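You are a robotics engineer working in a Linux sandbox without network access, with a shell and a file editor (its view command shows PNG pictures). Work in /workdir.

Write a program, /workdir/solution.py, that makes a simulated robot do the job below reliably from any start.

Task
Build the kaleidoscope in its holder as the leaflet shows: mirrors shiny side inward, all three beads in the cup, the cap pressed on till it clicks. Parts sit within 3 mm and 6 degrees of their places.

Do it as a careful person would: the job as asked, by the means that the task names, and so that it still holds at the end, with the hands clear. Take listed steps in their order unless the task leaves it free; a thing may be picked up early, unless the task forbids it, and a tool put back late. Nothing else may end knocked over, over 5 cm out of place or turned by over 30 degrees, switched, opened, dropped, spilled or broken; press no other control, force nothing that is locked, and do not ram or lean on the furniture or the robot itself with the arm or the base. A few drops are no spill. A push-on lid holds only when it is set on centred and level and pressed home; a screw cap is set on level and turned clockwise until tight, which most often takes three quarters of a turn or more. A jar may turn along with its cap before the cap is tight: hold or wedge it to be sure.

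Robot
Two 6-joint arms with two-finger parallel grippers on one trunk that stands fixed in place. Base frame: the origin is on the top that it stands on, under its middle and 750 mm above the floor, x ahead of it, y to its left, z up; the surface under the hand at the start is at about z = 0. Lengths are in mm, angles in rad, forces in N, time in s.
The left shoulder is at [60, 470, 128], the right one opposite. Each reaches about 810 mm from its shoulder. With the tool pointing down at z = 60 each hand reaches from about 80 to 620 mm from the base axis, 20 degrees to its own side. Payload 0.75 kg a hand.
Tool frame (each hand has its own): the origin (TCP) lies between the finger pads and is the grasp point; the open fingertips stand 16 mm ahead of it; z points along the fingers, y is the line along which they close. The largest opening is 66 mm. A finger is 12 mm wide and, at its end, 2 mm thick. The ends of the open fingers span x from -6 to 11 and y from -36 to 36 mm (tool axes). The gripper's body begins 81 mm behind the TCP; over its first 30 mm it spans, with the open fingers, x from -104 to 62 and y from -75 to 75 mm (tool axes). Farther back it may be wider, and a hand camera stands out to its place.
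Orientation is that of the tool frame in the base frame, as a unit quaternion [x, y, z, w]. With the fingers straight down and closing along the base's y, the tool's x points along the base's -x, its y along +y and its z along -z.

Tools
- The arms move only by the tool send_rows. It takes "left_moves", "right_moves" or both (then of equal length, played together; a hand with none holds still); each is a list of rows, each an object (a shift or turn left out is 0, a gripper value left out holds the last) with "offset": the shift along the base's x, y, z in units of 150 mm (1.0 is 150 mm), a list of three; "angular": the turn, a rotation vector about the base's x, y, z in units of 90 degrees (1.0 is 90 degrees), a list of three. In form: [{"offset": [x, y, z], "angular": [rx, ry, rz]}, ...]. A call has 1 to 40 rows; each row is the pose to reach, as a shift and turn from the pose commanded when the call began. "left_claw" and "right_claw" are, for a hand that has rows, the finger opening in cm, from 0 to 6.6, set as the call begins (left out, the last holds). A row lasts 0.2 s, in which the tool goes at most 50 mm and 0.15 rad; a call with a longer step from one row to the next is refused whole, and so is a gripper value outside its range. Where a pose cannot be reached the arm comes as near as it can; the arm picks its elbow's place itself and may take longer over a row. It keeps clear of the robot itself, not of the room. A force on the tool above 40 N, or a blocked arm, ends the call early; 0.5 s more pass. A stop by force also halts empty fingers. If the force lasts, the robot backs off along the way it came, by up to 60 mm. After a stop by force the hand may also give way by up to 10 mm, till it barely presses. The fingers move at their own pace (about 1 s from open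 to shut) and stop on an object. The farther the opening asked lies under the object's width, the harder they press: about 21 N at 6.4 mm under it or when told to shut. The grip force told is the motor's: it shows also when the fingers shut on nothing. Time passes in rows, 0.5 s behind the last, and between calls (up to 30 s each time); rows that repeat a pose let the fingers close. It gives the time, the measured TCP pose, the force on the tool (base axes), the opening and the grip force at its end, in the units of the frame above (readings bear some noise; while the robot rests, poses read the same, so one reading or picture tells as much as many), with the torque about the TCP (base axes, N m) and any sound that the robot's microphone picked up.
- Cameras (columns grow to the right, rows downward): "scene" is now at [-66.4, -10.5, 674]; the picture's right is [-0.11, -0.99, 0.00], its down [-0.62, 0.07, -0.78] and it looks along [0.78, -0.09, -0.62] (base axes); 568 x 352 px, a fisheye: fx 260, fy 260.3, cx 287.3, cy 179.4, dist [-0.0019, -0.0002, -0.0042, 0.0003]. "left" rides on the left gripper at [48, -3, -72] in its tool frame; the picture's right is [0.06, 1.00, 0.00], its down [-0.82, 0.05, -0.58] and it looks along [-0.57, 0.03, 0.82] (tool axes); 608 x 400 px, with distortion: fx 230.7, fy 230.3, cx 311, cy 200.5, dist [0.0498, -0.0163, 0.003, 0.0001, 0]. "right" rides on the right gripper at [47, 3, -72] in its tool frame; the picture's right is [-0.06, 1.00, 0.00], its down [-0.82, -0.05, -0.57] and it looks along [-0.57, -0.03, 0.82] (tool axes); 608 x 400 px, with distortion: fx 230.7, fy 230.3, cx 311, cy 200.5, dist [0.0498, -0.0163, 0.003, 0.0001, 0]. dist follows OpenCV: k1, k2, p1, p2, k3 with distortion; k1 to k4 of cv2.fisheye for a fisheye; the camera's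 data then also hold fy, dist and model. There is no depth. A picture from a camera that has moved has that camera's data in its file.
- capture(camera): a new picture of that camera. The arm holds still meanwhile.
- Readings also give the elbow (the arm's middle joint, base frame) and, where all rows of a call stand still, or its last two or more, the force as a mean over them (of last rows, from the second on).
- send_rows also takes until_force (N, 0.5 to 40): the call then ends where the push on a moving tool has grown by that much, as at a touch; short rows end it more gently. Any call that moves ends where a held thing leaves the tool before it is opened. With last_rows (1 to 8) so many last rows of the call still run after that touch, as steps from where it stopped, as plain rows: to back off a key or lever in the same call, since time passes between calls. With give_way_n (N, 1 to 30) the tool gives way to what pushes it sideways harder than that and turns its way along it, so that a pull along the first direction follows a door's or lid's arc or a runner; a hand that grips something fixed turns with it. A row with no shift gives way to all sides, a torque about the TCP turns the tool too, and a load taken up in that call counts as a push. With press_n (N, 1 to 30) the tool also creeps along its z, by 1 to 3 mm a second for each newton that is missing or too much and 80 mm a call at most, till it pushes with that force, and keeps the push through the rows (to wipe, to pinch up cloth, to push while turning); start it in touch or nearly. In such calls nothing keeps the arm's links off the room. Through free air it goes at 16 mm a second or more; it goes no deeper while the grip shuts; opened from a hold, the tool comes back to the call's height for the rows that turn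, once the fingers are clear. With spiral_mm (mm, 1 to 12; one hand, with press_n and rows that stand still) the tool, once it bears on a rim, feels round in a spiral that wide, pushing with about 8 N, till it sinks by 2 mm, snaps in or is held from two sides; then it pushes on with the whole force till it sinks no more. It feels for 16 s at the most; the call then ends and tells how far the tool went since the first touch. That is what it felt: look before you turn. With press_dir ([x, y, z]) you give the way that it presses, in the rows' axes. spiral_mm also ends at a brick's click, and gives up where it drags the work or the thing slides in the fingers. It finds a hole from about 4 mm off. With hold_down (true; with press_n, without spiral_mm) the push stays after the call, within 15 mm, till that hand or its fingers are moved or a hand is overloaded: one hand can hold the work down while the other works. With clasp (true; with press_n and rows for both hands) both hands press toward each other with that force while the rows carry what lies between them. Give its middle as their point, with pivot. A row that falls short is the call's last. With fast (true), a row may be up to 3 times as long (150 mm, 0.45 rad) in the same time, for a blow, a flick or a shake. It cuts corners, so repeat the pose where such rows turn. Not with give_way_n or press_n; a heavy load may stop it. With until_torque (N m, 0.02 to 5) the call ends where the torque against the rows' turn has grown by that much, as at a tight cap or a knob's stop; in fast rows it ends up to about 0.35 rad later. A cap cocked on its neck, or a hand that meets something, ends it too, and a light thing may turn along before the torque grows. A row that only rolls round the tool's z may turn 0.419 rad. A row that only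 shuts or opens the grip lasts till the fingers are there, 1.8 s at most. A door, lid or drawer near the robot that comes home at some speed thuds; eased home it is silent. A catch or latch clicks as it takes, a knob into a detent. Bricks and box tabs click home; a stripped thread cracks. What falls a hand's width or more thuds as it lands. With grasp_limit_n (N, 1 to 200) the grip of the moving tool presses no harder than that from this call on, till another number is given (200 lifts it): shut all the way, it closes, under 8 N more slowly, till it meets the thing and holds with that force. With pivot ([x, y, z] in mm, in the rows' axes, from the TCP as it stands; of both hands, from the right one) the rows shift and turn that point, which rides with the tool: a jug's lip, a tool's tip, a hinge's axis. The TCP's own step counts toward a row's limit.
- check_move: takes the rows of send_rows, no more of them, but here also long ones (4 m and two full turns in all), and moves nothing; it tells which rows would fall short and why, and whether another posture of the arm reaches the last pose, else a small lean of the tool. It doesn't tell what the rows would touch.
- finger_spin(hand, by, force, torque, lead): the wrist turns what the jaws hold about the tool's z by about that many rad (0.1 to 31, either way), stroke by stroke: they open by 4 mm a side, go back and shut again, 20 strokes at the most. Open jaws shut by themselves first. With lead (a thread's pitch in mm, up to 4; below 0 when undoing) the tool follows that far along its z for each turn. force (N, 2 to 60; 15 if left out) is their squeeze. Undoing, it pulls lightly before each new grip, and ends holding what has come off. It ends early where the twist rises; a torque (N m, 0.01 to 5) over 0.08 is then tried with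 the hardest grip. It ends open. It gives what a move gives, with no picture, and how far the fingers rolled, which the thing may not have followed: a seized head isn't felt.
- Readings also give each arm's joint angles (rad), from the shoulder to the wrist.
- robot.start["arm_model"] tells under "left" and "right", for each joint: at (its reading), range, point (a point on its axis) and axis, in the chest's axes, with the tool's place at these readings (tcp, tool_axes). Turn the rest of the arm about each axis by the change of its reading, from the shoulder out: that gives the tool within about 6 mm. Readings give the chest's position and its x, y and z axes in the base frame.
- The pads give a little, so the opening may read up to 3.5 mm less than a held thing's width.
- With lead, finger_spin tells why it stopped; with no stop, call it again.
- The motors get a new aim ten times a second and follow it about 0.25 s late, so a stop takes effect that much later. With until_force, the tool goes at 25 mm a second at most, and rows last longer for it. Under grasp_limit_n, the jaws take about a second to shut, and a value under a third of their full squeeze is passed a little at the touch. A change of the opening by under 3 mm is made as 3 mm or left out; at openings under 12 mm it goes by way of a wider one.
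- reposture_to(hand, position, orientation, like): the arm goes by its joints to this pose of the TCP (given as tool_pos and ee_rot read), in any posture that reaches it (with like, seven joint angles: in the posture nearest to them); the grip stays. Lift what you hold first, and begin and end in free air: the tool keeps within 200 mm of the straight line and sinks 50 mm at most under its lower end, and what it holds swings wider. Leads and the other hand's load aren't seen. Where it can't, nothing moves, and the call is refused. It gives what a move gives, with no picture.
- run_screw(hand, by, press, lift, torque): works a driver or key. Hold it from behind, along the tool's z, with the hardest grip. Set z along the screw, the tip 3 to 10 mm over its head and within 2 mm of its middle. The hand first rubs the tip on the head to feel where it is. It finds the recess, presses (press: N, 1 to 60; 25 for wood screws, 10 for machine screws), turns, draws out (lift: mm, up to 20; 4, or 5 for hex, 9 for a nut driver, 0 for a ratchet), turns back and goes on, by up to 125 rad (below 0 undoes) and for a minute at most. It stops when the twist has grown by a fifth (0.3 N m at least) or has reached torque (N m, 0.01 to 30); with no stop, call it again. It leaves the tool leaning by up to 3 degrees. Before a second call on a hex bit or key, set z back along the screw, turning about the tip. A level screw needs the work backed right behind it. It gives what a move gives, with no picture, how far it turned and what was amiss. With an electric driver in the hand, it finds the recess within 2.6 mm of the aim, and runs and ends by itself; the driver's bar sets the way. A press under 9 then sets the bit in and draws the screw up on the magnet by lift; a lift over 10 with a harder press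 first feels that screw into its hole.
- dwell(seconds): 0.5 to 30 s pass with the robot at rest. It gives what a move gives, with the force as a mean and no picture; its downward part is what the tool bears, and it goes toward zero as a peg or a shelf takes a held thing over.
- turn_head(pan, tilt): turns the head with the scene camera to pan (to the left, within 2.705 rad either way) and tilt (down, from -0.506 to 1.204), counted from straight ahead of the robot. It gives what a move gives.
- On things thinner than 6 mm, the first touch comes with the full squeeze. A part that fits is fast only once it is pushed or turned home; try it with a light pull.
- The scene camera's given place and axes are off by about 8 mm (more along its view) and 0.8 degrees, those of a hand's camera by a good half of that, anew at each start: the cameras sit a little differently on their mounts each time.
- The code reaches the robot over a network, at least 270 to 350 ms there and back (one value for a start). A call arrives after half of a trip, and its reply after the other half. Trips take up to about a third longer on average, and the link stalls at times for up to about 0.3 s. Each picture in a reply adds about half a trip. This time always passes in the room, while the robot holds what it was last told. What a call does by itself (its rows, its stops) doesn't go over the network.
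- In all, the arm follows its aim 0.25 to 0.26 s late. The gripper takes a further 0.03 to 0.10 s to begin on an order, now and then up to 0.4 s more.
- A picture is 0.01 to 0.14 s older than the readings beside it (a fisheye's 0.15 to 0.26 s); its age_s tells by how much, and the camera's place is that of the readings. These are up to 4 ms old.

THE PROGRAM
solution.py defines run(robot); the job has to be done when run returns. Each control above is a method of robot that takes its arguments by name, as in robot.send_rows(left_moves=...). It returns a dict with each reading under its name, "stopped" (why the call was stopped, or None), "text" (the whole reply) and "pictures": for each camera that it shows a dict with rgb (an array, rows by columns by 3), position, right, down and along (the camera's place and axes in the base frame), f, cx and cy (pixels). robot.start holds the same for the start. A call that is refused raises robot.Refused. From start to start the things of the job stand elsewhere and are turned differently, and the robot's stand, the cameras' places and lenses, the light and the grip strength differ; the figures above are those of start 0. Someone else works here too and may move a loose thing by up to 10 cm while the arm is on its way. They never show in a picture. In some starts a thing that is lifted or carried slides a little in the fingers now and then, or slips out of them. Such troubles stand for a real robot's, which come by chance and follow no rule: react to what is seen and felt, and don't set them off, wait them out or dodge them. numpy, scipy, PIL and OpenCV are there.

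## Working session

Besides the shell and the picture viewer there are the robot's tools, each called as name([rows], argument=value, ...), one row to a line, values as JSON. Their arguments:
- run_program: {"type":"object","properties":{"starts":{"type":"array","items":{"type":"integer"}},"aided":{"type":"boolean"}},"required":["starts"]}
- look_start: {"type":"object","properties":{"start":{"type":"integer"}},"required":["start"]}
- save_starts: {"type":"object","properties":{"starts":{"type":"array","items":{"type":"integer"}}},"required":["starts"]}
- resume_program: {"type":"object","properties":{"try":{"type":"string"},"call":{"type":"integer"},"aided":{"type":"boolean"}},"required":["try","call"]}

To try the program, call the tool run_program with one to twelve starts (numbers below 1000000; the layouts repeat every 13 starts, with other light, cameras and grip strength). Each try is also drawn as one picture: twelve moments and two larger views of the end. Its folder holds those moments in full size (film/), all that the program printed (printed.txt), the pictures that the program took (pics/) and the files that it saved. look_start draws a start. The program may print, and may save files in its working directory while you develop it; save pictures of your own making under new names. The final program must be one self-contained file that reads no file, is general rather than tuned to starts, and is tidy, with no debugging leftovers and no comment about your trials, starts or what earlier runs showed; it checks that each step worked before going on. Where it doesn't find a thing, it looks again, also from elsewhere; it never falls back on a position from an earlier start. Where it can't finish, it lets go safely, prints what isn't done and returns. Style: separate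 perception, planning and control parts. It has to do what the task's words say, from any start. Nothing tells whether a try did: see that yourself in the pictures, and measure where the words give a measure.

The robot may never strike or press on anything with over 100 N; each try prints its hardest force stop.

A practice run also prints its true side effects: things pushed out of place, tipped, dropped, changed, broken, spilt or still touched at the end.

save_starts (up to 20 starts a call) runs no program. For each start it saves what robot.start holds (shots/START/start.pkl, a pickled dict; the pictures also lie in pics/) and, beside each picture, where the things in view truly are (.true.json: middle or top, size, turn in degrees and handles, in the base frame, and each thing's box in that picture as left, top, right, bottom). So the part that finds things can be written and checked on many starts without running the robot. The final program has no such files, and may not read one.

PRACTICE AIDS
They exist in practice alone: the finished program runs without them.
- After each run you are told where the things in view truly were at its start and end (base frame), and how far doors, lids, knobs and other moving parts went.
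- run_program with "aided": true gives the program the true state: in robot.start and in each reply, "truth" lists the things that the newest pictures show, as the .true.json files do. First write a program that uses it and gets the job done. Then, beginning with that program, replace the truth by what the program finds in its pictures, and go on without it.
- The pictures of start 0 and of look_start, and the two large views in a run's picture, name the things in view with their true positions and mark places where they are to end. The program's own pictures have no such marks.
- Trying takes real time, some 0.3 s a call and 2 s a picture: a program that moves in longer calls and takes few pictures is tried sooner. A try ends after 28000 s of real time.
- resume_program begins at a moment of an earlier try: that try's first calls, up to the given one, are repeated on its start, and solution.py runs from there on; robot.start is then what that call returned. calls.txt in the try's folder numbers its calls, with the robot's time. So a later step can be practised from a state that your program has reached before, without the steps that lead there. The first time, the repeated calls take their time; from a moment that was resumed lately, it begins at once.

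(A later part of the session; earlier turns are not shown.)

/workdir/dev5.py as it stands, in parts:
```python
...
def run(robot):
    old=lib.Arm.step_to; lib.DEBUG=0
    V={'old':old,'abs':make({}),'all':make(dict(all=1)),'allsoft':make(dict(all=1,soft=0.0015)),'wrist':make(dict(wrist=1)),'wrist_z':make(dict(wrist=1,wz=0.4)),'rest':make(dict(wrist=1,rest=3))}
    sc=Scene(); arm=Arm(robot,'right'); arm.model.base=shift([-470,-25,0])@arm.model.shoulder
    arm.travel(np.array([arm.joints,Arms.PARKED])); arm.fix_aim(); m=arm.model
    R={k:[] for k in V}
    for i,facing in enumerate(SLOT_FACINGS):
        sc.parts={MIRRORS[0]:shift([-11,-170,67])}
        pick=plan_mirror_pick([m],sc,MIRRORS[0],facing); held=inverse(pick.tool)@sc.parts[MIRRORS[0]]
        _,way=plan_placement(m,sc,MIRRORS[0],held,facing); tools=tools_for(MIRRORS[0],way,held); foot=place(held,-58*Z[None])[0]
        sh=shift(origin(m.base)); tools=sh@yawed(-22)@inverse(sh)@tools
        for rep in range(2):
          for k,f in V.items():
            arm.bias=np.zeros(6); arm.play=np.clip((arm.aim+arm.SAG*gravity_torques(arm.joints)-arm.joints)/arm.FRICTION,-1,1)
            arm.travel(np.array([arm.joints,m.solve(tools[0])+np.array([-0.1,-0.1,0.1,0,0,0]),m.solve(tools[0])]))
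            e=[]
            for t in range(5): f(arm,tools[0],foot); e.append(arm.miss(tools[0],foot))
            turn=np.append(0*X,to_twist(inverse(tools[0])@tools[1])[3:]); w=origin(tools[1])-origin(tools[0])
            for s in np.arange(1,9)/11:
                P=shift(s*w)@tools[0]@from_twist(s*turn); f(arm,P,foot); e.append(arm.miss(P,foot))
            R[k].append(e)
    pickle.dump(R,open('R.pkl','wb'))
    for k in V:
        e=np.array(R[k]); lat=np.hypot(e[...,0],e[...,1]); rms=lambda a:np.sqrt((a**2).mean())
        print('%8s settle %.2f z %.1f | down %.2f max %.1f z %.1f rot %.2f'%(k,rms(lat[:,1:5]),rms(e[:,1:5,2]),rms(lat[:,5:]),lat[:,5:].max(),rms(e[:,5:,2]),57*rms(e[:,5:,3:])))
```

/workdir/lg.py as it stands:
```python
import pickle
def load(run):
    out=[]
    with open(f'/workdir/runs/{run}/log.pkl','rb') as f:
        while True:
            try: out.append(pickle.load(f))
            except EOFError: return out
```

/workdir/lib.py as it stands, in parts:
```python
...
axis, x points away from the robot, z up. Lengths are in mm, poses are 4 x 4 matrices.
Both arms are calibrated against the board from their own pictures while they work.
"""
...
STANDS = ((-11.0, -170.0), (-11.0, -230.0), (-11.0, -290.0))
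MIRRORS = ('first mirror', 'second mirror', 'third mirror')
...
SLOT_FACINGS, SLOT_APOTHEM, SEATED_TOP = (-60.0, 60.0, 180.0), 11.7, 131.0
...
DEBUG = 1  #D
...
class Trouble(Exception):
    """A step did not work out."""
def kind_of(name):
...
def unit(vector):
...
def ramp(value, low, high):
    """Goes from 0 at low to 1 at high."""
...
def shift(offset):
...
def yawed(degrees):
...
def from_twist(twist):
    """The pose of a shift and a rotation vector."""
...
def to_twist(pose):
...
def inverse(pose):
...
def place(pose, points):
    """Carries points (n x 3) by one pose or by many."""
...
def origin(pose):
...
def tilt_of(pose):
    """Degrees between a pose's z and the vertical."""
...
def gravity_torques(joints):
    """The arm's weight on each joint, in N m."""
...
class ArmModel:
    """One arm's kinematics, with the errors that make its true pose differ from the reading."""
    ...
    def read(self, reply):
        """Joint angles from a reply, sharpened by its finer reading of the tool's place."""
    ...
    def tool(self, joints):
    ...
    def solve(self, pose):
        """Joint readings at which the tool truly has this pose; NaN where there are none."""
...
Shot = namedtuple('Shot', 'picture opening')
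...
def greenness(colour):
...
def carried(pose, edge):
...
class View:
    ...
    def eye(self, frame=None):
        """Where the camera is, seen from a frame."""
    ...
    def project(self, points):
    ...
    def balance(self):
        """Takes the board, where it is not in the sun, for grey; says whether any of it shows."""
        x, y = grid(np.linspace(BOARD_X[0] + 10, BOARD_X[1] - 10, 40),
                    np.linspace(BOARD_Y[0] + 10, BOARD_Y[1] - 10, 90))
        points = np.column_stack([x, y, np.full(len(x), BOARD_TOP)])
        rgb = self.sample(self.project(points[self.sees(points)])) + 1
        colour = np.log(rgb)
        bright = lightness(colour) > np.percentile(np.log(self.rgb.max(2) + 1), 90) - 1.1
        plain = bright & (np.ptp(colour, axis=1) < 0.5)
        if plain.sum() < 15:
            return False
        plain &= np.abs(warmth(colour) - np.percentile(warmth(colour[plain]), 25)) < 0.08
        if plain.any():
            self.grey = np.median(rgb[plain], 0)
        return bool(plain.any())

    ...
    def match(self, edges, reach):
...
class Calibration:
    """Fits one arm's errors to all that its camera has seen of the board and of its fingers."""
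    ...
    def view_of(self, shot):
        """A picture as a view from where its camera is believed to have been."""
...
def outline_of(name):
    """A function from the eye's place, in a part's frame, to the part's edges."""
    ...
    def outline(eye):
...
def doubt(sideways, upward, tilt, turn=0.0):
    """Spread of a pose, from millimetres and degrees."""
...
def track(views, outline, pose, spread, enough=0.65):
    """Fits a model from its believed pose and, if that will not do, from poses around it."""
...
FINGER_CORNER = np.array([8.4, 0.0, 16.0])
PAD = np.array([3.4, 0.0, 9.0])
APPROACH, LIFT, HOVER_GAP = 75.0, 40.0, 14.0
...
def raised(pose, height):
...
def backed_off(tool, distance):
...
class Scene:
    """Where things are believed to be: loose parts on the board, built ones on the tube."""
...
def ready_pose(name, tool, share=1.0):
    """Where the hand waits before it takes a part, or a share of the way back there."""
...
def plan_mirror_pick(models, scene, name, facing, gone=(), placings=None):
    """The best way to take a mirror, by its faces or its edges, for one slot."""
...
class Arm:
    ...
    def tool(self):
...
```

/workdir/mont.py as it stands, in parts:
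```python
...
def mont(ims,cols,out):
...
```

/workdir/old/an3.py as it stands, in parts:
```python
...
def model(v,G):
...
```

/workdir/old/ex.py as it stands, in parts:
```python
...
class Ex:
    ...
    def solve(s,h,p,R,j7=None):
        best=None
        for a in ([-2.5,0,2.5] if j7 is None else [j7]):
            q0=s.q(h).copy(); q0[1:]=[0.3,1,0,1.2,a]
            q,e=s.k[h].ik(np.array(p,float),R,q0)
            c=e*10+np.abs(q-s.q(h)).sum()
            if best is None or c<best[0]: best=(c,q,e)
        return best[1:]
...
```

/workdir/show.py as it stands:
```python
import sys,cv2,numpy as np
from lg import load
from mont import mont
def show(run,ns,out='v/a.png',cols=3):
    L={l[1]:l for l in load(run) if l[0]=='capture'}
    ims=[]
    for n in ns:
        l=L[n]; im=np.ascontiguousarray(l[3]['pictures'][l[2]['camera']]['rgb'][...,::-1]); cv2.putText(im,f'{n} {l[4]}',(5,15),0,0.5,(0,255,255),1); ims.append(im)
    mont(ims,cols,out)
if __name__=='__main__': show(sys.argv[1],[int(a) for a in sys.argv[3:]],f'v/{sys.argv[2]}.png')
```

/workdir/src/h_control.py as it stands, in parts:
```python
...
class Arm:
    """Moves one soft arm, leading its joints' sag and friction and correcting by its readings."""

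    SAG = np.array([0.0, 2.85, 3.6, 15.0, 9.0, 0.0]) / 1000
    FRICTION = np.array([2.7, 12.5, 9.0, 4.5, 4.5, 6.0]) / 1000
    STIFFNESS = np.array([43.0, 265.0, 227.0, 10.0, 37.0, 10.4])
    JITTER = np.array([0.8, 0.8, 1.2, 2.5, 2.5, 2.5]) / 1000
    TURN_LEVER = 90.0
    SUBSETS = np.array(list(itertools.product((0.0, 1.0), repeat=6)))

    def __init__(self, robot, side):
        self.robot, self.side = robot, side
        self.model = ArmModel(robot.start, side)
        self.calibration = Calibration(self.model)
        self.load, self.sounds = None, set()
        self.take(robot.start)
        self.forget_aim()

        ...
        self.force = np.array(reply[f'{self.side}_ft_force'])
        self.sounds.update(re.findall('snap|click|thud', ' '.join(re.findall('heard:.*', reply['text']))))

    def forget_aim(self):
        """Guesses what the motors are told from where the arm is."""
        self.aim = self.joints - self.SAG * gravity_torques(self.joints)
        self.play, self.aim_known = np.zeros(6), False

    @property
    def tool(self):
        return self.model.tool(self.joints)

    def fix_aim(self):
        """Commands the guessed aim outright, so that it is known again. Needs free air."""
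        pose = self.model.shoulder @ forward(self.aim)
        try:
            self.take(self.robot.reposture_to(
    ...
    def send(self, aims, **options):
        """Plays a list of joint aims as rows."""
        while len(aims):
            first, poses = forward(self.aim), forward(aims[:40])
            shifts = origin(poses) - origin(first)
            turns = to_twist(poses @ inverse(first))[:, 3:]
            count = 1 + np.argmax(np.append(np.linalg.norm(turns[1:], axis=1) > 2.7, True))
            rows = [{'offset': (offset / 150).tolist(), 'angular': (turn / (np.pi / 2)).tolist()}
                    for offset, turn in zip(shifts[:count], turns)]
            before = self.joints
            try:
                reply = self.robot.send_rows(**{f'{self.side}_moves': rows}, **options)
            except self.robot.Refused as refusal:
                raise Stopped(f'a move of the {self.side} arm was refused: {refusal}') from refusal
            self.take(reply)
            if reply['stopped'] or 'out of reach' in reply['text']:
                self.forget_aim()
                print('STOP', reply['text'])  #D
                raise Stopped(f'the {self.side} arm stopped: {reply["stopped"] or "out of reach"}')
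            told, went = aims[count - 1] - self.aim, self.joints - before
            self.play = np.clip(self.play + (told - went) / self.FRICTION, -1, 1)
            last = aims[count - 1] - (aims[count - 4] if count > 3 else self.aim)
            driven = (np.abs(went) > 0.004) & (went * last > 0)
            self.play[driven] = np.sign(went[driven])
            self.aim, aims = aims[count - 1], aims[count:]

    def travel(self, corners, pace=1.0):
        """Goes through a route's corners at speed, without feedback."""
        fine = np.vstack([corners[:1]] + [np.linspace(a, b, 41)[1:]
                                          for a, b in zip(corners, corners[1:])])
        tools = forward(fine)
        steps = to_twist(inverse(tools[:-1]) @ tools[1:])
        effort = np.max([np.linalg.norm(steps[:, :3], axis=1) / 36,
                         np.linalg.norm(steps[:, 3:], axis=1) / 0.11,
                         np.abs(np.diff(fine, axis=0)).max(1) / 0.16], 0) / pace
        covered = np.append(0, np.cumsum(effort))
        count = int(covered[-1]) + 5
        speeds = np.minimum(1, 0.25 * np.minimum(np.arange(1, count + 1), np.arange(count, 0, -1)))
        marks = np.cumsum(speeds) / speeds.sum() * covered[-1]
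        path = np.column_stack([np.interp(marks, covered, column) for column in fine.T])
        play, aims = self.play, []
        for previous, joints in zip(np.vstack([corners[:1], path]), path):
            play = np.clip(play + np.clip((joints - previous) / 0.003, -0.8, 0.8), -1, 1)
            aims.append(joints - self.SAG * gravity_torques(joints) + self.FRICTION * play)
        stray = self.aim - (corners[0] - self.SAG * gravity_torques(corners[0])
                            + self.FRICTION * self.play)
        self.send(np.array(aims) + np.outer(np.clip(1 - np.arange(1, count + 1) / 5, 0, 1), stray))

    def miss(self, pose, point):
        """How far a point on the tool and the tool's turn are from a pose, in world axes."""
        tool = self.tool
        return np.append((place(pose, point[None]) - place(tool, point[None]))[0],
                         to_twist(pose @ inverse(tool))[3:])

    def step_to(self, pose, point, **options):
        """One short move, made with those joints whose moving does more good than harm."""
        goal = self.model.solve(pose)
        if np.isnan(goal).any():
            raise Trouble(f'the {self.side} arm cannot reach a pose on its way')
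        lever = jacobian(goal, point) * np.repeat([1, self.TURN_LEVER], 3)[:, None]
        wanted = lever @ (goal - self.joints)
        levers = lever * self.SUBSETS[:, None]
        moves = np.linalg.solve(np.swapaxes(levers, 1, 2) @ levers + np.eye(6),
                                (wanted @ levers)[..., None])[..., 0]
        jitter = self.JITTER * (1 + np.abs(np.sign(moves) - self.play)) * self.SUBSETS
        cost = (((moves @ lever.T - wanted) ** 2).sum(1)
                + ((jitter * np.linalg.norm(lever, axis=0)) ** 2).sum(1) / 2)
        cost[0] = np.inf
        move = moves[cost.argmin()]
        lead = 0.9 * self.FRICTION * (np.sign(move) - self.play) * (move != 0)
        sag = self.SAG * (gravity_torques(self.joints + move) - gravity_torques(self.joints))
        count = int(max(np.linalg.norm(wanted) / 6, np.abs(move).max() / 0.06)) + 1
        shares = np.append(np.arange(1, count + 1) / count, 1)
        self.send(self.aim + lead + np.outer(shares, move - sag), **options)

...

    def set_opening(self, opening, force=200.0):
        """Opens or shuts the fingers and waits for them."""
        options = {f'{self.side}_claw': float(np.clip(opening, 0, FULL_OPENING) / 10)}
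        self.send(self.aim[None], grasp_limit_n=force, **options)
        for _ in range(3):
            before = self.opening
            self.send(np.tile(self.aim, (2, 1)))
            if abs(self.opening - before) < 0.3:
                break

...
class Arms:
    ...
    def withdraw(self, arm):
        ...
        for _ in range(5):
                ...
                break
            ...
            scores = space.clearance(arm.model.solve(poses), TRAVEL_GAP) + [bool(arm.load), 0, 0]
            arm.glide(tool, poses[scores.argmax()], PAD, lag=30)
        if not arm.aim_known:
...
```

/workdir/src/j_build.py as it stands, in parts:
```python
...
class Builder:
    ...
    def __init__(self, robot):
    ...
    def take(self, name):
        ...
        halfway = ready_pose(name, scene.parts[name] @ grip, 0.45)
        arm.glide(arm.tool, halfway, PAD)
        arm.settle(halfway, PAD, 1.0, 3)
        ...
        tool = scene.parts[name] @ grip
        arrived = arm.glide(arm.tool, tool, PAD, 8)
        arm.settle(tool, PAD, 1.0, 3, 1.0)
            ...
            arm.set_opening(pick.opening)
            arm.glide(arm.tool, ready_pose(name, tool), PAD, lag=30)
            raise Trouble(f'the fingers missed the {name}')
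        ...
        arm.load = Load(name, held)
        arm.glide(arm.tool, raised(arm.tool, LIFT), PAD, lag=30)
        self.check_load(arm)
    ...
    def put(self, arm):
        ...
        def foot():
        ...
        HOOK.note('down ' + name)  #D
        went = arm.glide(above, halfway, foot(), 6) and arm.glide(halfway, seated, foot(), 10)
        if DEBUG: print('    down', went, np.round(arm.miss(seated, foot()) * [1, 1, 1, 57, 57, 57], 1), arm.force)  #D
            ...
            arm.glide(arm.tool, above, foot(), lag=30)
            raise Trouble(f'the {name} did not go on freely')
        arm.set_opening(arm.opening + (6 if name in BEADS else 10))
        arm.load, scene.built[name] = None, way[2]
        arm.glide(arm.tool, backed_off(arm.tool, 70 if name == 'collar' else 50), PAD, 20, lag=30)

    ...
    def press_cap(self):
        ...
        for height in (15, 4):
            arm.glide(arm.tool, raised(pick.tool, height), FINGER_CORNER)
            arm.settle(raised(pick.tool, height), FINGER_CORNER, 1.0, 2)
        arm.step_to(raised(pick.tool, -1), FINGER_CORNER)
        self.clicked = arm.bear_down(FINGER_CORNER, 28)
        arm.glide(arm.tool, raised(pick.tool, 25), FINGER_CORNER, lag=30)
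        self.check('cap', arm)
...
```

```bash
cd /workdir; python3 - <<'E'
s=open('dev5.py').read()
s=s.replace("""        sc.parts={MIRRORS[0]:shift([-11,-170,67])}
        pick=plan_mirror_pick([m],sc,MIRRORS[0],facing); held""","""        best=None
        for st in STANDS:
            sc.parts={MIRRORS[0]:shift([*st,67])@yawed(180)}
            pick=plan_mirror_pick([m],sc,MIRRORS[0],facing)
            if best is None or pick.score>best[0].score: best=(pick,dict(sc.parts))
        pick,sc.parts=best; held""")
s=s.replace("        for rep in range(2):","        print(facing,pick.score,m.solve(tools)[0])\n        if np.isnan(m.solve(tools)).any(): continue\n        for rep in range(2):")
open('dev5.py','w').write(s)
E
python3 - <<'E'
from lib import *
import pickle
from lg import load
L=load('017_start34'); ex=[l for l in L if l[0]=='capture' and l[1]>40][0][5]; sc=pickle.loads(ex['scene'])
print([np.round(np.degrees(np.arctan2(sc.parts[n][1,0],sc.parts[n][0,0]))) for n in MIRRORS])
m=ArmModel(L[0][3],'right'); m.base=shift([-470,-25,0])@m.shoulder; sc=Scene()
for facing in SLOT_FACINGS:
  for yaw in (0,180):
    for st in STANDS:
        sc.parts={MIRRORS[0]:shift([*st,67])@yawed(yaw)}
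        print(facing,yaw,st,plan_mirror_pick([m],sc,MIRRORS[0],facing).score)
E
```

```text
[np.float64(-0.0), np.float64(0.0), np.float64(-0.0)]
-60.0 0 (-11.0, -170.0) 6.88375
-60.0 0 (-11.0, -230.0) 6.88375
-60.0 0 (-11.0, -290.0) 6.88375
-60.0 180 (-11.0, -170.0) -inf
-60.0 180 (-11.0, -230.0) 5.635232496354732
-60.0 180 (-11.0, -290.0) 6.426932668334955
60.0 0 (-11.0, -170.0) 6.6775
60.0 0 (-11.0, -230.0) 6.6775
60.0 0 (-11.0, -290.0) 6.6775
60.0 180 (-11.0, -170.0) -inf
60.0 180 (-11.0, -230.0) -inf
60.0 180 (-11.0, -290.0) -inf
180.0 0 (-11.0, -170.0) -inf
180.0 0 (-11.0, -230.0) -inf
180.0 0 (-11.0, -290.0) 5.821116849313157
180.0 180 (-11.0, -170.0) 6.75875
180.0 180 (-11.0, -230.0) 6.75875
180.0 180 (-11.0, -290.0) 6.75875
```

```bash
cd /workdir; sed -i 's/@yawed(180)}/}/' dev5.py; python3 build.py dev5.py
```

```text
(no output)
```

run_program(starts=[34,38])

```text
start 34: the program ran to its end; ended at 876 s after 590 calls; force stops 0; side effects: none; picture: runs/019_start34/film.png
truly, at the start (base frame, mm): mirror strip middle [459.0, -145.0, 67.0], turned 90.0 degrees; mirror strip middle [459.0, -205.0, 67.0], turned 90.0 degrees; mirror strip middle [459.0, -265.0, 67.0], turned 90.0 degrees; grip collar middle [594.0, 19.0, 20.0], turned -130.0 degrees; bead cup middle [399.0, -27.0, 27.0], turned -100.0 degrees; glass bead middle [583.0, 321.0, 17.0], turned 52.0 degrees; glass bead middle [582.0, 253.0, 17.0], turned -170.0 degrees; glass bead middle [543.0, 138.0, 17.0], turned -149.0 degrees; end cap middle [465.0, 219.0, 30.0], turned -64.0 degrees; kaleidoscope leaflet middle [213.0, 25.0, 133.0], turned 87.0 degrees; kaleidoscope tube middle [470.0, 25.0, 75.0], turned 90.0 degrees; kaleidoscope board middle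 [530.0, 25.0, 22.0], turned 90.0 degrees
truly, at the end (base frame, mm): mirror strip middle [459.0, -145.0, 67.0], turned 90.0 degrees; mirror strip middle [459.0, -205.0, 67.0], turned 90.0 degrees; mirror strip middle [459.0, -265.0, 67.0], turned 90.0 degrees; grip collar middle [594.0, 19.0, 20.0], turned -130.0 degrees; bead cup middle [399.0, -27.0, 27.0], turned -100.0 degrees; glass bead middle [583.0, 321.0, 17.0], turned 52.0 degrees; glass bead middle [582.0, 253.0, 17.0], turned -170.0 degrees; glass bead middle [543.0, 138.0, 17.0], turned -149.0 degrees; end cap middle [465.0, 219.0, 30.0], turned -64.0 degrees; kaleidoscope leaflet middle [213.0, 25.0, 133.0], turned 87.0 degrees; kaleidoscope tube middle [470.0, 25.0, 75.0], turned 90.0 degrees; kaleidoscope board middle [530.0, 25.0, 22.0], turned 90.0 degrees
-60.0 6.88375 [ 0.6  0.6 -0.8 -0.4  1.1  0.5]
60.0 6.6775 [ 0.4  0.6 -0.9  0.1  1.2 -0.2]
180.0 5.821116849313157 [ 0.3  0.7 -0.9  0.8  1.2 -1. ]
     old settle 1.63 z 1.4 | down 1.57 max 2.9 z 2.5 rot 0.32
     abs settle 1.18 z 1.8 | down 1.05 max 2.3 z 2.5 rot 0.35
     all settle 1.29 z 1.4 | down 0.90 max 1.6 z 1.4 rot 0.15
 allsoft settle 1.31 z 1.4 | down 1.08 max 1.9 z 1.5 rot 0.17
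   wrist settle 1.05 z 2.3 | down 1.28 max 2.6 z 2.8 rot 0.34
 wrist_z settle 1.20 z 2.1 | down 1.13 max 2.3 z 2.2 rot 0.28
    rest settle 1.22 z 1.6 | down 1.01 max 1.9 z 2.0 rot 0.32

start 38: the program ran to its end; ended at 848 s after 590 calls; force stops 0; side effects: none; picture: runs/019_start38/film.png
truly, at the start (base frame, mm): mirror strip middle [459.0, -145.0, 67.0], turned 90.0 degrees; mirror strip middle [459.0, -205.0, 67.0], turned 90.0 degrees; mirror strip middle [459.0, -265.0, 67.0], turned 90.0 degrees; grip collar middle [585.0, 96.0, 20.0], turned -2.0 degrees; bead cup middle [394.0, 80.0, 27.0], turned -144.0 degrees; glass bead middle [641.0, 168.0, 17.0], turned -44.0 degrees; end cap middle [462.0, 319.0, 30.0], turned 175.0 degrees; kaleidoscope tube middle [470.0, 25.0, 75.0], turned 90.0 degrees; kaleidoscope leaflet middle [182.0, 93.0, 133.0], turned 86.0 degrees; kaleidoscope board middle [530.0, 25.0, 22.0], turned 90.0 degrees
truly, at the end (base frame, mm): mirror strip middle [459.0, -145.0, 67.0], turned 90.0 degrees; mirror strip middle [459.0, -205.0, 67.0], turned 90.0 degrees; mirror strip middle [459.0, -265.0, 67.0], turned 90.0 degrees; grip collar middle [585.0, 96.0, 20.0], turned -2.0 degrees; bead cup middle [394.0, 80.0, 27.0], turned -144.0 degrees; glass bead middle [641.0, 168.0, 17.0], turned -44.0 degrees; glass bead middle [552.0, 166.0, 17.0], turned -54.0 degrees; glass bead middle [597.0, 368.0, 17.0], turned 27.0 degrees; end cap middle [462.0, 319.0, 30.0], turned 175.0 degrees; kaleidoscope tube middle [470.0, 25.0, 75.0], turned 90.0 degrees; kaleidoscope board middle [530.0, 25.0, 22.0], turned 90.0 degrees
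-60.0 6.88375 [ 0.6  0.6 -0.8 -0.4  1.1  0.5]
60.0 6.6775 [ 0.4  0.6 -0.9  0.1  1.2 -0.2]
180.0 5.818048627719449 [ 0.3  0.7 -0.9  0.8  1.2 -1. ]
     old settle 1.45 z 1.3 | down 1.46 max 4.4 z 2.8 rot 0.35
     abs settle 1.14 z 1.8 | down 1.08 max 2.0 z 2.5 rot 0.37
     all settle 1.21 z 1.9 | down 0.87 max 1.8 z 1.0 rot 0.15
 allsoft settle 0.98 z 2.1 | down 0.91 max 1.8 z 1.1 rot 0.15
   wrist settle 0.79 z 1.8 | down 0.91 max 1.6 z 2.3 rot 0.33
 wrist_z settle 1.53 z 1.9 | down 1.01 max 1.9 z 2.4 rot 0.23
    rest settle 1.30 z 2.3 | down 1.19 max 2.7 z 2.2 rot 0.35
```

```bash
cd /workdir; cp -r src old/src_ctx4; python3 - <<'E'
def sub(f,a,b):
    s=open(f).read(); assert s.count(a)==1,(f,a,s.count(a)); open(f,'w').write(s.replace(a,b))
def between(f,a,b,new):
    s=open(f).read(); i=s.index(a); j=s.index(b,i); open(f,'w').write(s[:i]+new+s[j:])
h='src/h_control.py'
between(h,"    FRICTION = np.array([2.7","    def __init__(self, robot, side)",'''    FRICTION = np.array([4.8, 12.7, 8.0, 2.0, 2.1, 4.2]) / 1000
    STIFFNESS = np.array([43.0, 265.0, 227.0, 10.0, 37.0, 10.4])

''')
between(h,"    def forget_aim(self):","    @property",'''    def unsagged(self, joints):
        """The aims that would hold a posture if there were no friction."""
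        return joints - self.SAG * gravity_torques(joints)

    def forget_aim(self):
        """Guesses what the motors are told from where the arm is."""
        self.aim, self.aim_known, self.bias = self.unsagged(self.joints), False, np.zeros(6)

''')
sub(h,"            before = self.joints\n            try:\n                reply","            try:\n                reply")
between(h,"            told, went = aims","            self.aim, aims = aims[count - 1]","")
between(h,"        play, aims = self.play, []","    def miss(self",'''        lead = self.aim - self.unsagged(corners[0])
        plays = [np.clip(lead / self.FRICTION, -1, 1)]
        for move in np.diff(np.vstack([corners[:1], path]), axis=0):
            plays.append(np.clip(plays[-1] + np.clip(move / 0.003, -0.8, 0.8), -1, 1))
        fading = np.outer(ramp(np.arange(count), 4, -1), lead - self.FRICTION * plays[0])
        self.bias = np.zeros(6)
        self.send(self.unsagged(path) + self.FRICTION * plays[1:] + fading)

''')
between(h,"    def step_to(self, pose","    def set_opening(",'''    def step_to(self, pose):
        """One short move; what it leaves undone biases the next."""
        goal = self.model.solve(pose)
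        if np.isnan(goal).any():
            raise Trouble(f'the {self.side} arm cannot reach a pose on its way')
        move = goal - self.joints
        count = int(max(np.linalg.norm(origin(pose - self.tool)) / 6, np.abs(move).max() / 0.06)) + 1
        path = self.joints + np.outer(np.append(np.arange(1, count + 1) / count, 1), move)
        self.send(self.unsagged(path) + self.FRICTION * np.tanh(move / 0.001) + self.bias)
        self.bias = 0.85 * self.bias + 0.4 * (goal - self.joints)

    def settle(self, pose, point, tolerance, tries, height=1.5):
        """Corrects until a point on the tool is within a tolerance sideways and in height."""
        for attempt in range(tries):
            miss = self.miss(pose, point)
            if (np.hypot(*miss[:2]) < tolerance and abs(miss[2]) < height
                    and np.linalg.norm(miss[3:]) < 0.012 + 0.004 * tolerance):
                break
            self.step_to(pose)
        if DEBUG: print('    settle', attempt, np.round(self.miss(pose, point) * [1, 1, 1, 57, 57, 57], 1))  #D

    def glide(self, end, stride=15.0, start=None):
        """Moves along a straight line in corrected strides until the end or a mild resistance.

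        Returns how far short of the end the tool has stayed.
        """
        start = self.tool if start is None else start
        way = origin(end - start)
        length, turn = np.linalg.norm(way), np.append(0 * X, to_twist(inverse(start) @ end)[3:])
        left, stalls = origin(end - self.tool) @ unit(way), 0
        for _ in range(int(2 * length / stride) + 6):
            if left < 1.5 or stalls == 3:
                break
            asked = left if left < 1.3 * stride else stride
            share = 1 - (left - asked) / length
            self.step_to(shift(share * way) @ start @ from_twist(share * turn))
            before, left = left, origin(end - self.tool) @ unit(way)
            stalls = stalls + 1 if before - left < asked / 3 else 0
            if DEBUG > 1: print('    glide', np.round(left, 1), stalls, self.force)  #D
        return left

''')
sub(h,"arm.glide(tool, poses[scores.argmax()], PAD, lag=30)","arm.glide(poses[scores.argmax()])")

j='src/j_build.py'
sub(j,"arm.glide(arm.tool, halfway, PAD)","arm.glide(halfway)")
sub(j,"arrived = arm.glide(arm.tool, tool, PAD, 8)","arrived = arm.glide(tool, 8) < 5")
sub(j,"arm.glide(arm.tool, ready_pose(name, tool), PAD, lag=30)","arm.glide(ready_pose(name, tool))")
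sub(j,"arm.glide(arm.tool, raised(arm.tool, LIFT), PAD, lag=30)","arm.glide(raised(arm.tool, LIFT))")
between(j,"        went = arm.glide(above, halfway","            raise Trouble(f'the {name} did not go on freely')",'''        short = arm.glide(halfway, 6, above)
        short = arm.glide(seated, 10, halfway) if short < 4 else np.inf
        if DEBUG: print('    down', round(short, 1), np.round(arm.miss(seated, foot()) * [1, 1, 1, 57, 57, 57], 1), arm.force)  #D
        if short > (15 if name in MIRRORS else 4):
            arm.glide(above)
''')
sub(j,"arm.glide(arm.tool, backed_off(arm.tool, 70 if name == 'collar' else 50), PAD, 20, lag=30)","arm.glide(backed_off(arm.tool, 70 if name == 'collar' else 50), 20)")
sub(j,"arm.glide(arm.tool, raised(pick.tool, height), FINGER_CORNER)","arm.glide(raised(pick.tool, height))")
sub(j,"arm.step_to(raised(pick.tool, -1), FINGER_CORNER)","arm.step_to(raised(pick.tool, -1))")
sub(j,"arm.glide(arm.tool, raised(pick.tool, 25), FINGER_CORNER, lag=30)","arm.glide(raised(pick.tool, 25))")
E
python3 build.py; python3 show.py 017_start38 a 43 53 55 167; sed -n '/mount second mirror/,/seat second/p' runs/017_start38/dev.txt | head -8 | cut -c1-150;  sed -n '/mount third mirror/,/seat third/p' runs/017_start38/dev.txt | head -22 | cut -c1-150
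```

```text
[36 109s] mount second mirror
[36 109s] take second mirror right score 6.7 az 0 lean 41
   confirm second mirror #40 share 1.00 at [ -10.7 -230.7   67.3] tilt 1.3 ERR [ 0.3 -0.7  0.3] t1
    settle 0 [ 0.5 -0.4  0.5 -0.2 -0.  -0.2]
   confirm second mirror #43 share 0.00 at [ -10.7 -230.7   67.3] tilt 1.3 ERR [ 0.3 -0.7  0.3] t1
    settle 0 [ 0.6  0.5  0.7  0.3 -0.1 -0.2]
    width 28.9
   held second mirror #53 share 0.00 at [ -10.1 -232.4  109.1] tilt 1.5 moved [-0.  0. -0.  0. -0. -0.] ERR [-0.1 -1.4  0.1] t1
[145 291s] mount third mirror
[145 291s] take third mirror right score 6.0 az -90 lean 55
   confirm third mirror #150 share 0.71 at [ -12.  -291.    67.2] tilt 0.6 ERR [-1.  -1.   0.2] t1
    settle 0 [ 0.  -0.4  0.3 -0.1 -0.1  0. ]
   confirm third mirror #153 share 0.74 at [ -12.2 -291.    67.2] tilt 0.4 ERR [-1.2 -1.   0.2] t1
    settle 1 [ 0.7  0.3 -0.3 -0.4  0.3  0.2]
    width 1.4
   held third mirror #164 share 0.65 at [ -11.8 -291.   107.4] tilt 0.6 moved [-0.7 -0.2  0.3 -0.   0.  -0. ] ERR [-0.8 -1.   0.4] t1
[164 322s] hover third mirror score 3.2
    settle 0 [ 0.3  0.6  1.5 -0.1 -0.3 -0. ]
   held third mirror #167 share 0.59 at [ 11.   -3.4 210.9] tilt 2.5 moved [ 0.6 -0.2 -0.7 -0.  -0.  -0. ] ERR [ 0.  -2.4  1.9] t6
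[167 331s] watch third mirror
   held third mirror #171 share 0.66 at [ 11.9  -1.1 210.3] tilt 3.9 moved [-0.9 -2.3 -0.6 -1.4  0.9 -0. ] ERR [ 1.9 -0.1  0.3] t6
   tube tube #171 share 0.90 at [-0.3  0.1 74.9] tilt 0.2 moved [ 0.2  0.2  0.  -0.2 -0.  -0. ] ERR [-0.3  1.1 -0.1] t0
    settle 6 [ 0.6  0.1 -0.7  0.3 -0.1  0. ]
[177 346s] down third mirror
    down False [ -3.1  -0.7 -73.2  -1.8   0.5   0.3] [8.7 5.8 5.3]
Trying again: the third mirror did not go on freely.
[191 366s] mount third mirror
[191 366s] hover third mirror score 3.0
    settle 0 [-1.6  0.4 -0.7  0.   0.2  0.1]
   held third mirror #194 share 0.53 at [ 12.7  -2.1 213.1] tilt 2.1 moved [ 0.5 -0.1 -0.6 -0.  -0.7 -0. ] ERR [ 0.7 -0.1  1.1] t4
```

View /workdir/v/a.png

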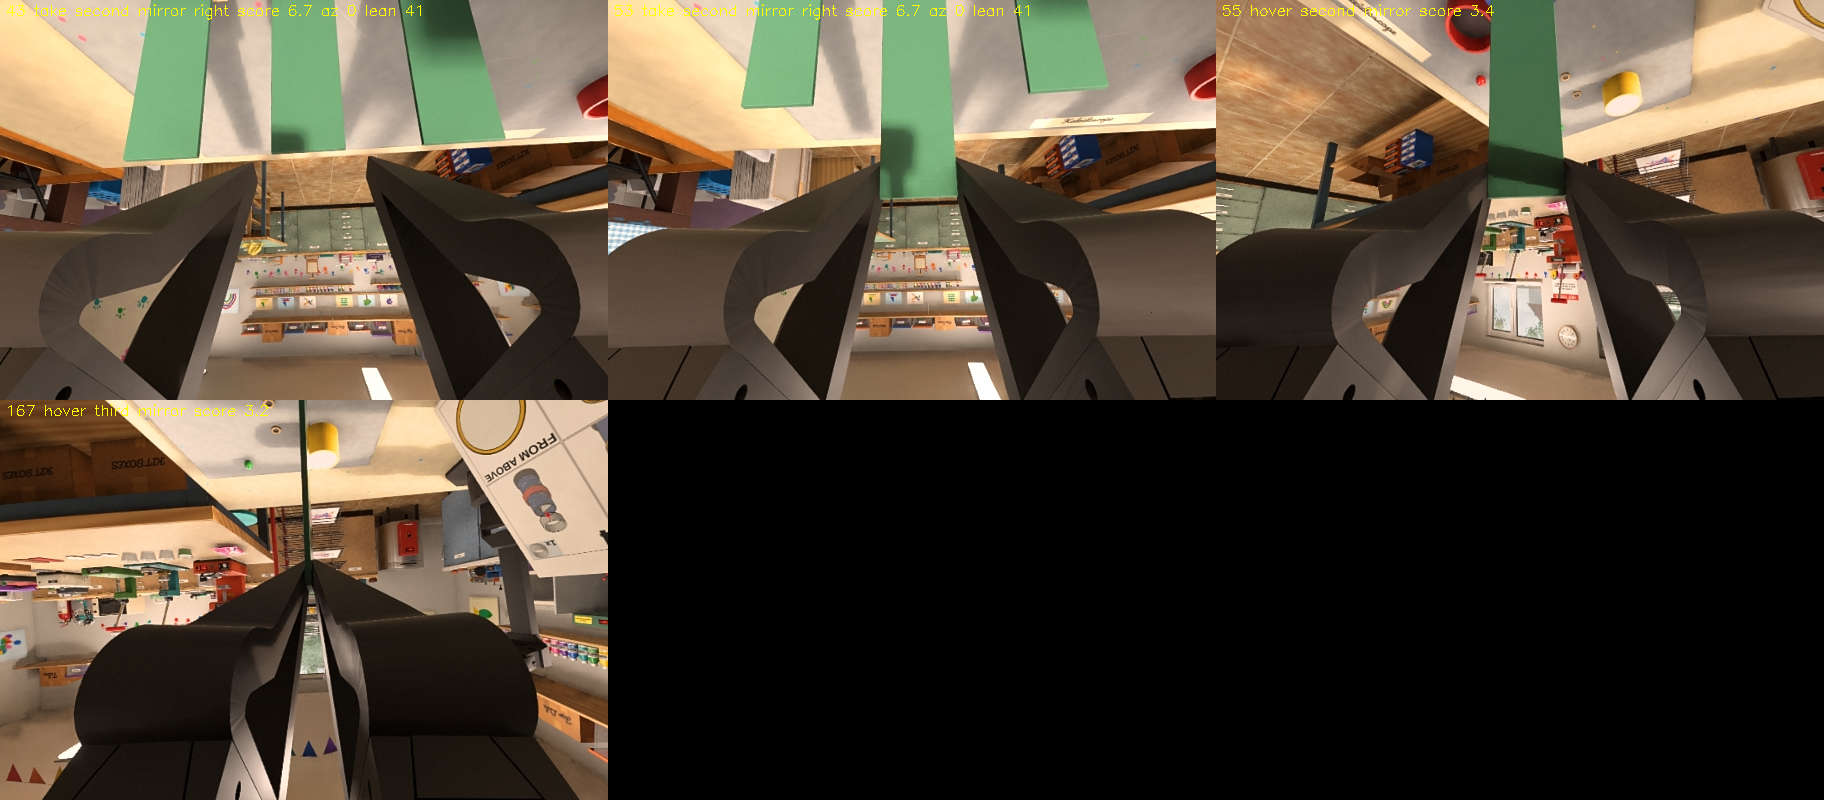

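```bash
cd /workdir; cat > vw.py <<'E'
import pickle,numpy as np,cv2
from lib import *
import lib
from lg import load
from mont import mont
np.set_printoptions(precision=1,suppress=True,linewidth=200)
_c={}
def at(run,n):
    """view n with the calibration learnt from it; state logged before it"""
    if run not in _c: _c[run]=[l for l in load(run) if l[0]=='capture']
    C=_c[run]; i=[k for k,l in enumerate(C) if l[1]==n][0]; l=C[i]; nx=C[min(i+1,len(C)-1)]
    M={m.side:m for m in pickle.loads(nx[5]['models'])}; cam=l[2]['camera']
    c=Calibration.__new__(Calibration); c.model=M[cam]
    v=c.view_of(Shot(l[3]['pictures'][cam],l[5]['opening'][cam]))
    loads={s:(x[0],M[s].tool(l[5]['joints'][s])@x[1]) for s,x in l[5]['load'].items() if x}
    truth=[dict(t,centre=np.array(t['centre'])-l[5]['O']) for t in (l[3].get('truth') or [])] if l[5]['O'] is not None else []
    return v,loads,pickle.loads(l[5]['scene']),truth
def drawn(v,name,pose,size=200,k=3,txt=''):
    px0=v.project(origin(pose)[None])[0]
    im=cv2.getRectSubPix(v.rgb,(size,size),tuple(px0)).clip(0,255).astype(np.uint8)[...,::-1]; im=cv2.resize(im,None,fx=k,fy=k,interpolation=cv2.INTER_CUBIC)
    for e in outline_of(name)(v.eye(pose)):
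        for p in (v.project(place(pose,e.points))-px0+size/2)*k: cv2.circle(im,(int(p[0]),int(p[1])),1,(255,0,255),-1)
    cv2.putText(im,txt,(5,15),0,0.5,(0,255,255),1); return im
E
python3 - <<'E'
s=open('/workdir/src/c_views.py').read()
a="        plain = bright & (np.ptp(colour, axis=1) < 0.5)\n"
assert a in s
open('/workdir/src/c_views.py','w').write(s.replace(a,"        plain = bright & (np.ptp(colour, axis=1) < 0.5) & (greenness(colour) < 0.15)\n"))
E
cat > t13.py <<'E'
from vw import *
for n in (53,55,167,171):
    v,loads,sc,T=at('017_start38',n); name,P=loads['right']
    for en in (0.6,0.8):
        f=track([v],outline_of(name),P,doubt(1,1.5,.7),en); print(n,v.grey,en,'%.2f'%f.share,origin(f.pose),'%.1f'%tilt_of(f.pose))
mont([drawn(v,name,f.pose,260,3)],1,'v/a.png')
E
echo before; python3 t13.py; python3 build.py; echo after; python3 t13.py
```

```text
before
53 [127.  184.2 129.4] 0.6 0.00 [ -10.1 -232.4  109.1] 1.5
53 [127.  184.2 129.4] 0.8 0.00 [ -10.1 -232.4  109.1] 1.5
55 [ 71.6 110.   73.2] 0.6 0.00 [ -5.1 -10.7 214.5] 0.5
55 [ 71.6 110.   73.2] 0.8 0.00 [ -5.1 -10.7 214.5] 0.5
167 [223.5 201.7 181.9] 0.6 0.60 [ 11.   -3.5 210.9] 2.5
167 [223.5 201.7 181.9] 0.8 0.60 [ 11.   -3.5 210.9] 2.5
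171 [184.4 182.1 175.7] 0.6 0.66 [ 11.9  -1.1 210.3] 3.9
171 [184.4 182.1 175.7] 0.8 0.66 [ 11.9  -1.1 210.3] 3.9
after
53 [200.2 184.4 166.4] 0.6 1.00 [  -9.8 -231.9  109.5] 1.3
53 [200.2 184.4 166.4] 0.8 1.00 [  -9.8 -231.9  109.5] 1.3
55 [181.7 163.9 148.6] 0.6 1.00 [ -5.3  -9.7 214.5] 0.8
55 [181.7 163.9 148.6] 0.8 1.00 [ -5.3  -9.7 214.5] 0.8
167 [223.7 201.8 182. ] 0.6 0.60 [ 11.   -3.5 210.9] 2.5
167 [223.7 201.8 182. ] 0.8 0.60 [ 11.   -3.5 210.9] 2.5
171 [184.4 182.1 175.7] 0.6 0.66 [ 11.9  -1.1 210.3] 3.9
171 [184.4 182.1 175.7] 0.8 0.66 [ 11.9  -1.1 210.3] 3.9
```

View /workdir/v/a.png

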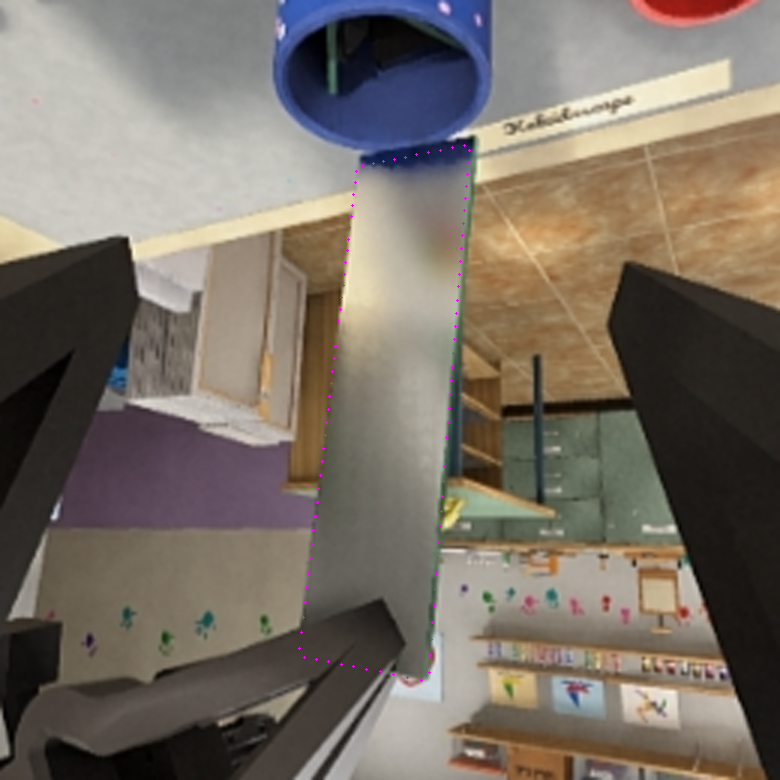

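```bash
cd /workdir; cat > t14.py <<'E'
from vw import *
import glob,re,sys
def attached(outline,pose):
    return lambda eye:[carried(pose,e) for e in outline(place(inverse(pose),eye[None])[0])]
def new(sp,spw):
    def f(v,name,tool,held,watch):
        grip=shift(PAD); s=np.array(spw if watch else sp,float); s[3:]=np.radians(s[3:])
        fit=track([v],attached(outline_of(name),inverse(grip)@held),tool@grip,s,0.0 if name in BEADS else 0.5 if name=='cup' else 0.6)
        return Fit(fit.pose@inverse(grip)@held,fit.share)
    return f
def old(v,name,tool,held,watch):
    sp=doubt(1,1.5,.7) if watch else doubt(1.5,1.5,0.7 if name in MIRRORS else 2.0)
    return track([v],outline_of(name),tool@held,sp,0.0 if name in BEADS else 0.5 if name=='cup' else 0.6)
V={'old':old,'new':new([1.5,.7,1.5,.6,2.5,.6],[1.2,1,1.2,.5,2,.5]),'new2':new([1.0,.7,1.0,.6,2.0,.6],[1.0,0.8,1.0,.4,1.5,.4])}
R={}
for d in sorted(glob.glob('runs/017_*')):
    run=d.split('/')[1]; chain={}
    for l in open(d+'/dev.txt'):
        m=re.match(r'\s+held (.*?) #(\d+)',l)
        if not m: continue
        name,n=m[1],int(m[2]); v,loads,sc,T=at(run,n); side=[s for s in loads][0]
        c=[c for c in vw_c(run) if c[1]==n][0] if False else None
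        import vw; cap=[c for c in vw._c[run] if c[1]==n][0]; held0=cap[5]['load'][side][1]; tool=loads[side][1]@inverse(held0)
        watch=cap[2]['camera']!=side; stage='watch' if watch else cap[4].split()[0]
        for k,f in V.items():
            held=chain.get((k,name),held0) if stage!='take' else held0
            fit=f(v,name,tool,held,watch)
            if fit.share>0.35: held=inverse(tool)@fit.pose
            chain[k,name]=held; P=tool@held
            TT=[t for t in T if name.split()[-1] in t['name'].split()]
            if TT:
                t=min(TT,key=lambda t:np.linalg.norm(t['centre']-origin(P))); e=origin(P)-t['centre']
                if np.linalg.norm(e)<15: R.setdefault((kind_of(name).split()[-1],stage),{}).setdefault(k,[]).append([np.hypot(*e[:2]),e[2],tilt_of(P)-t['tilt'],fit.share])
    vw._c.clear()
for key in sorted(R):
    print('%-16s'%' '.join(key),' | '.join('%s xy %.2f max %.1f z %.1f t %.1f sh %.2f'%(k,*(lambda e:(np.sqrt((e[:,0]**2).mean()),e[:,0].max(),np.sqrt((e[:,1]**2).mean()),np.sqrt((e[:,2]**2).mean()),e[:,3].mean()))(np.array(R[key][k]))) for k in V),len(R[key]['old']))
E
time python3 t14.py
```

```text
bead hover       old xy 2.09 max 4.0 z 1.0 t 20.8 sh 0.75 | new xy 2.11 max 3.9 z 1.0 t 20.8 sh 0.74 | new2 xy 1.68 max 3.4 z 0.7 t 20.8 sh 0.74 30
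bead take        old xy 1.97 max 3.7 z 0.7 t 20.0 sh 0.76 | new xy 1.97 max 3.6 z 0.7 t 19.9 sh 0.76 | new2 xy 1.69 max 3.2 z 0.6 t 19.9 sh 0.75 30
cap hover        old xy 0.84 max 1.5 z 0.5 t 0.7 sh 0.88 | new xy 0.83 max 1.5 z 0.5 t 0.7 sh 0.88 | new2 xy 0.82 max 1.5 z 0.6 t 0.7 sh 0.87 11
cap take         old xy 0.89 max 1.7 z 0.3 t 0.6 sh 0.91 | new xy 0.88 max 1.7 z 0.3 t 0.6 sh 0.91 | new2 xy 0.89 max 1.7 z 0.3 t 0.6 sh 0.90 10
cap watch        old xy 1.05 max 1.8 z 0.8 t 0.5 sh 0.53 | new xy 1.18 max 2.5 z 0.8 t 0.7 sh 0.54 | new2 xy 1.11 max 2.4 z 0.9 t 0.6 sh 0.54 11
collar hover     old xy 1.08 max 2.0 z 0.8 t 1.2 sh 0.84 | new xy 0.99 max 1.6 z 0.8 t 0.9 sh 0.86 | new2 xy 0.94 max 1.4 z 0.8 t 0.9 sh 0.86 11
collar take      old xy 0.98 max 1.5 z 0.4 t 1.9 sh 0.82 | new xy 0.87 max 1.4 z 0.4 t 1.5 sh 0.83 | new2 xy 0.93 max 1.4 z 0.5 t 1.6 sh 0.81 10
cup hover        old xy 1.13 max 2.1 z 0.6 t 0.8 sh 0.63 | new xy 1.12 max 2.1 z 0.6 t 0.9 sh 0.63 | new2 xy 1.11 max 2.1 z 0.6 t 0.8 sh 0.63 10
cup take         old xy 0.90 max 1.3 z 0.6 t 1.0 sh 0.62 | new xy 0.92 max 1.4 z 0.5 t 0.9 sh 0.62 | new2 xy 0.89 max 1.3 z 0.5 t 0.9 sh 0.61 10
cup watch        old xy 1.07 max 1.6 z 0.9 t 0.5 sh 0.44 | new xy 1.11 max 1.7 z 1.0 t 0.6 sh 0.44 | new2 xy 1.03 max 1.5 z 1.0 t 0.5 sh 0.44 10
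mirror hover     old xy 1.27 max 2.4 z 1.7 t 0.8 sh 0.87 | new xy 1.24 max 2.7 z 1.8 t 0.6 sh 0.92 | new2 xy 1.26 max 2.6 z 2.5 t 0.6 sh 0.92 40
mirror take      old xy 1.17 max 2.4 z 0.5 t 0.3 sh 0.89 | new xy 1.17 max 2.0 z 0.5 t 0.4 sh 0.93 | new2 xy 1.15 max 2.0 z 0.5 t 0.4 sh 0.93 30
mirror watch     old xy 0.96 max 1.9 z 1.5 t 0.5 sh 0.83 | new xy 1.02 max 2.5 z 1.7 t 0.4 sh 0.82 | new2 xy 1.13 max 2.9 z 2.4 t 0.4 sh 0.80 40
real	0m25.412s
user	0m25.219s
sys	0m0.334s
```

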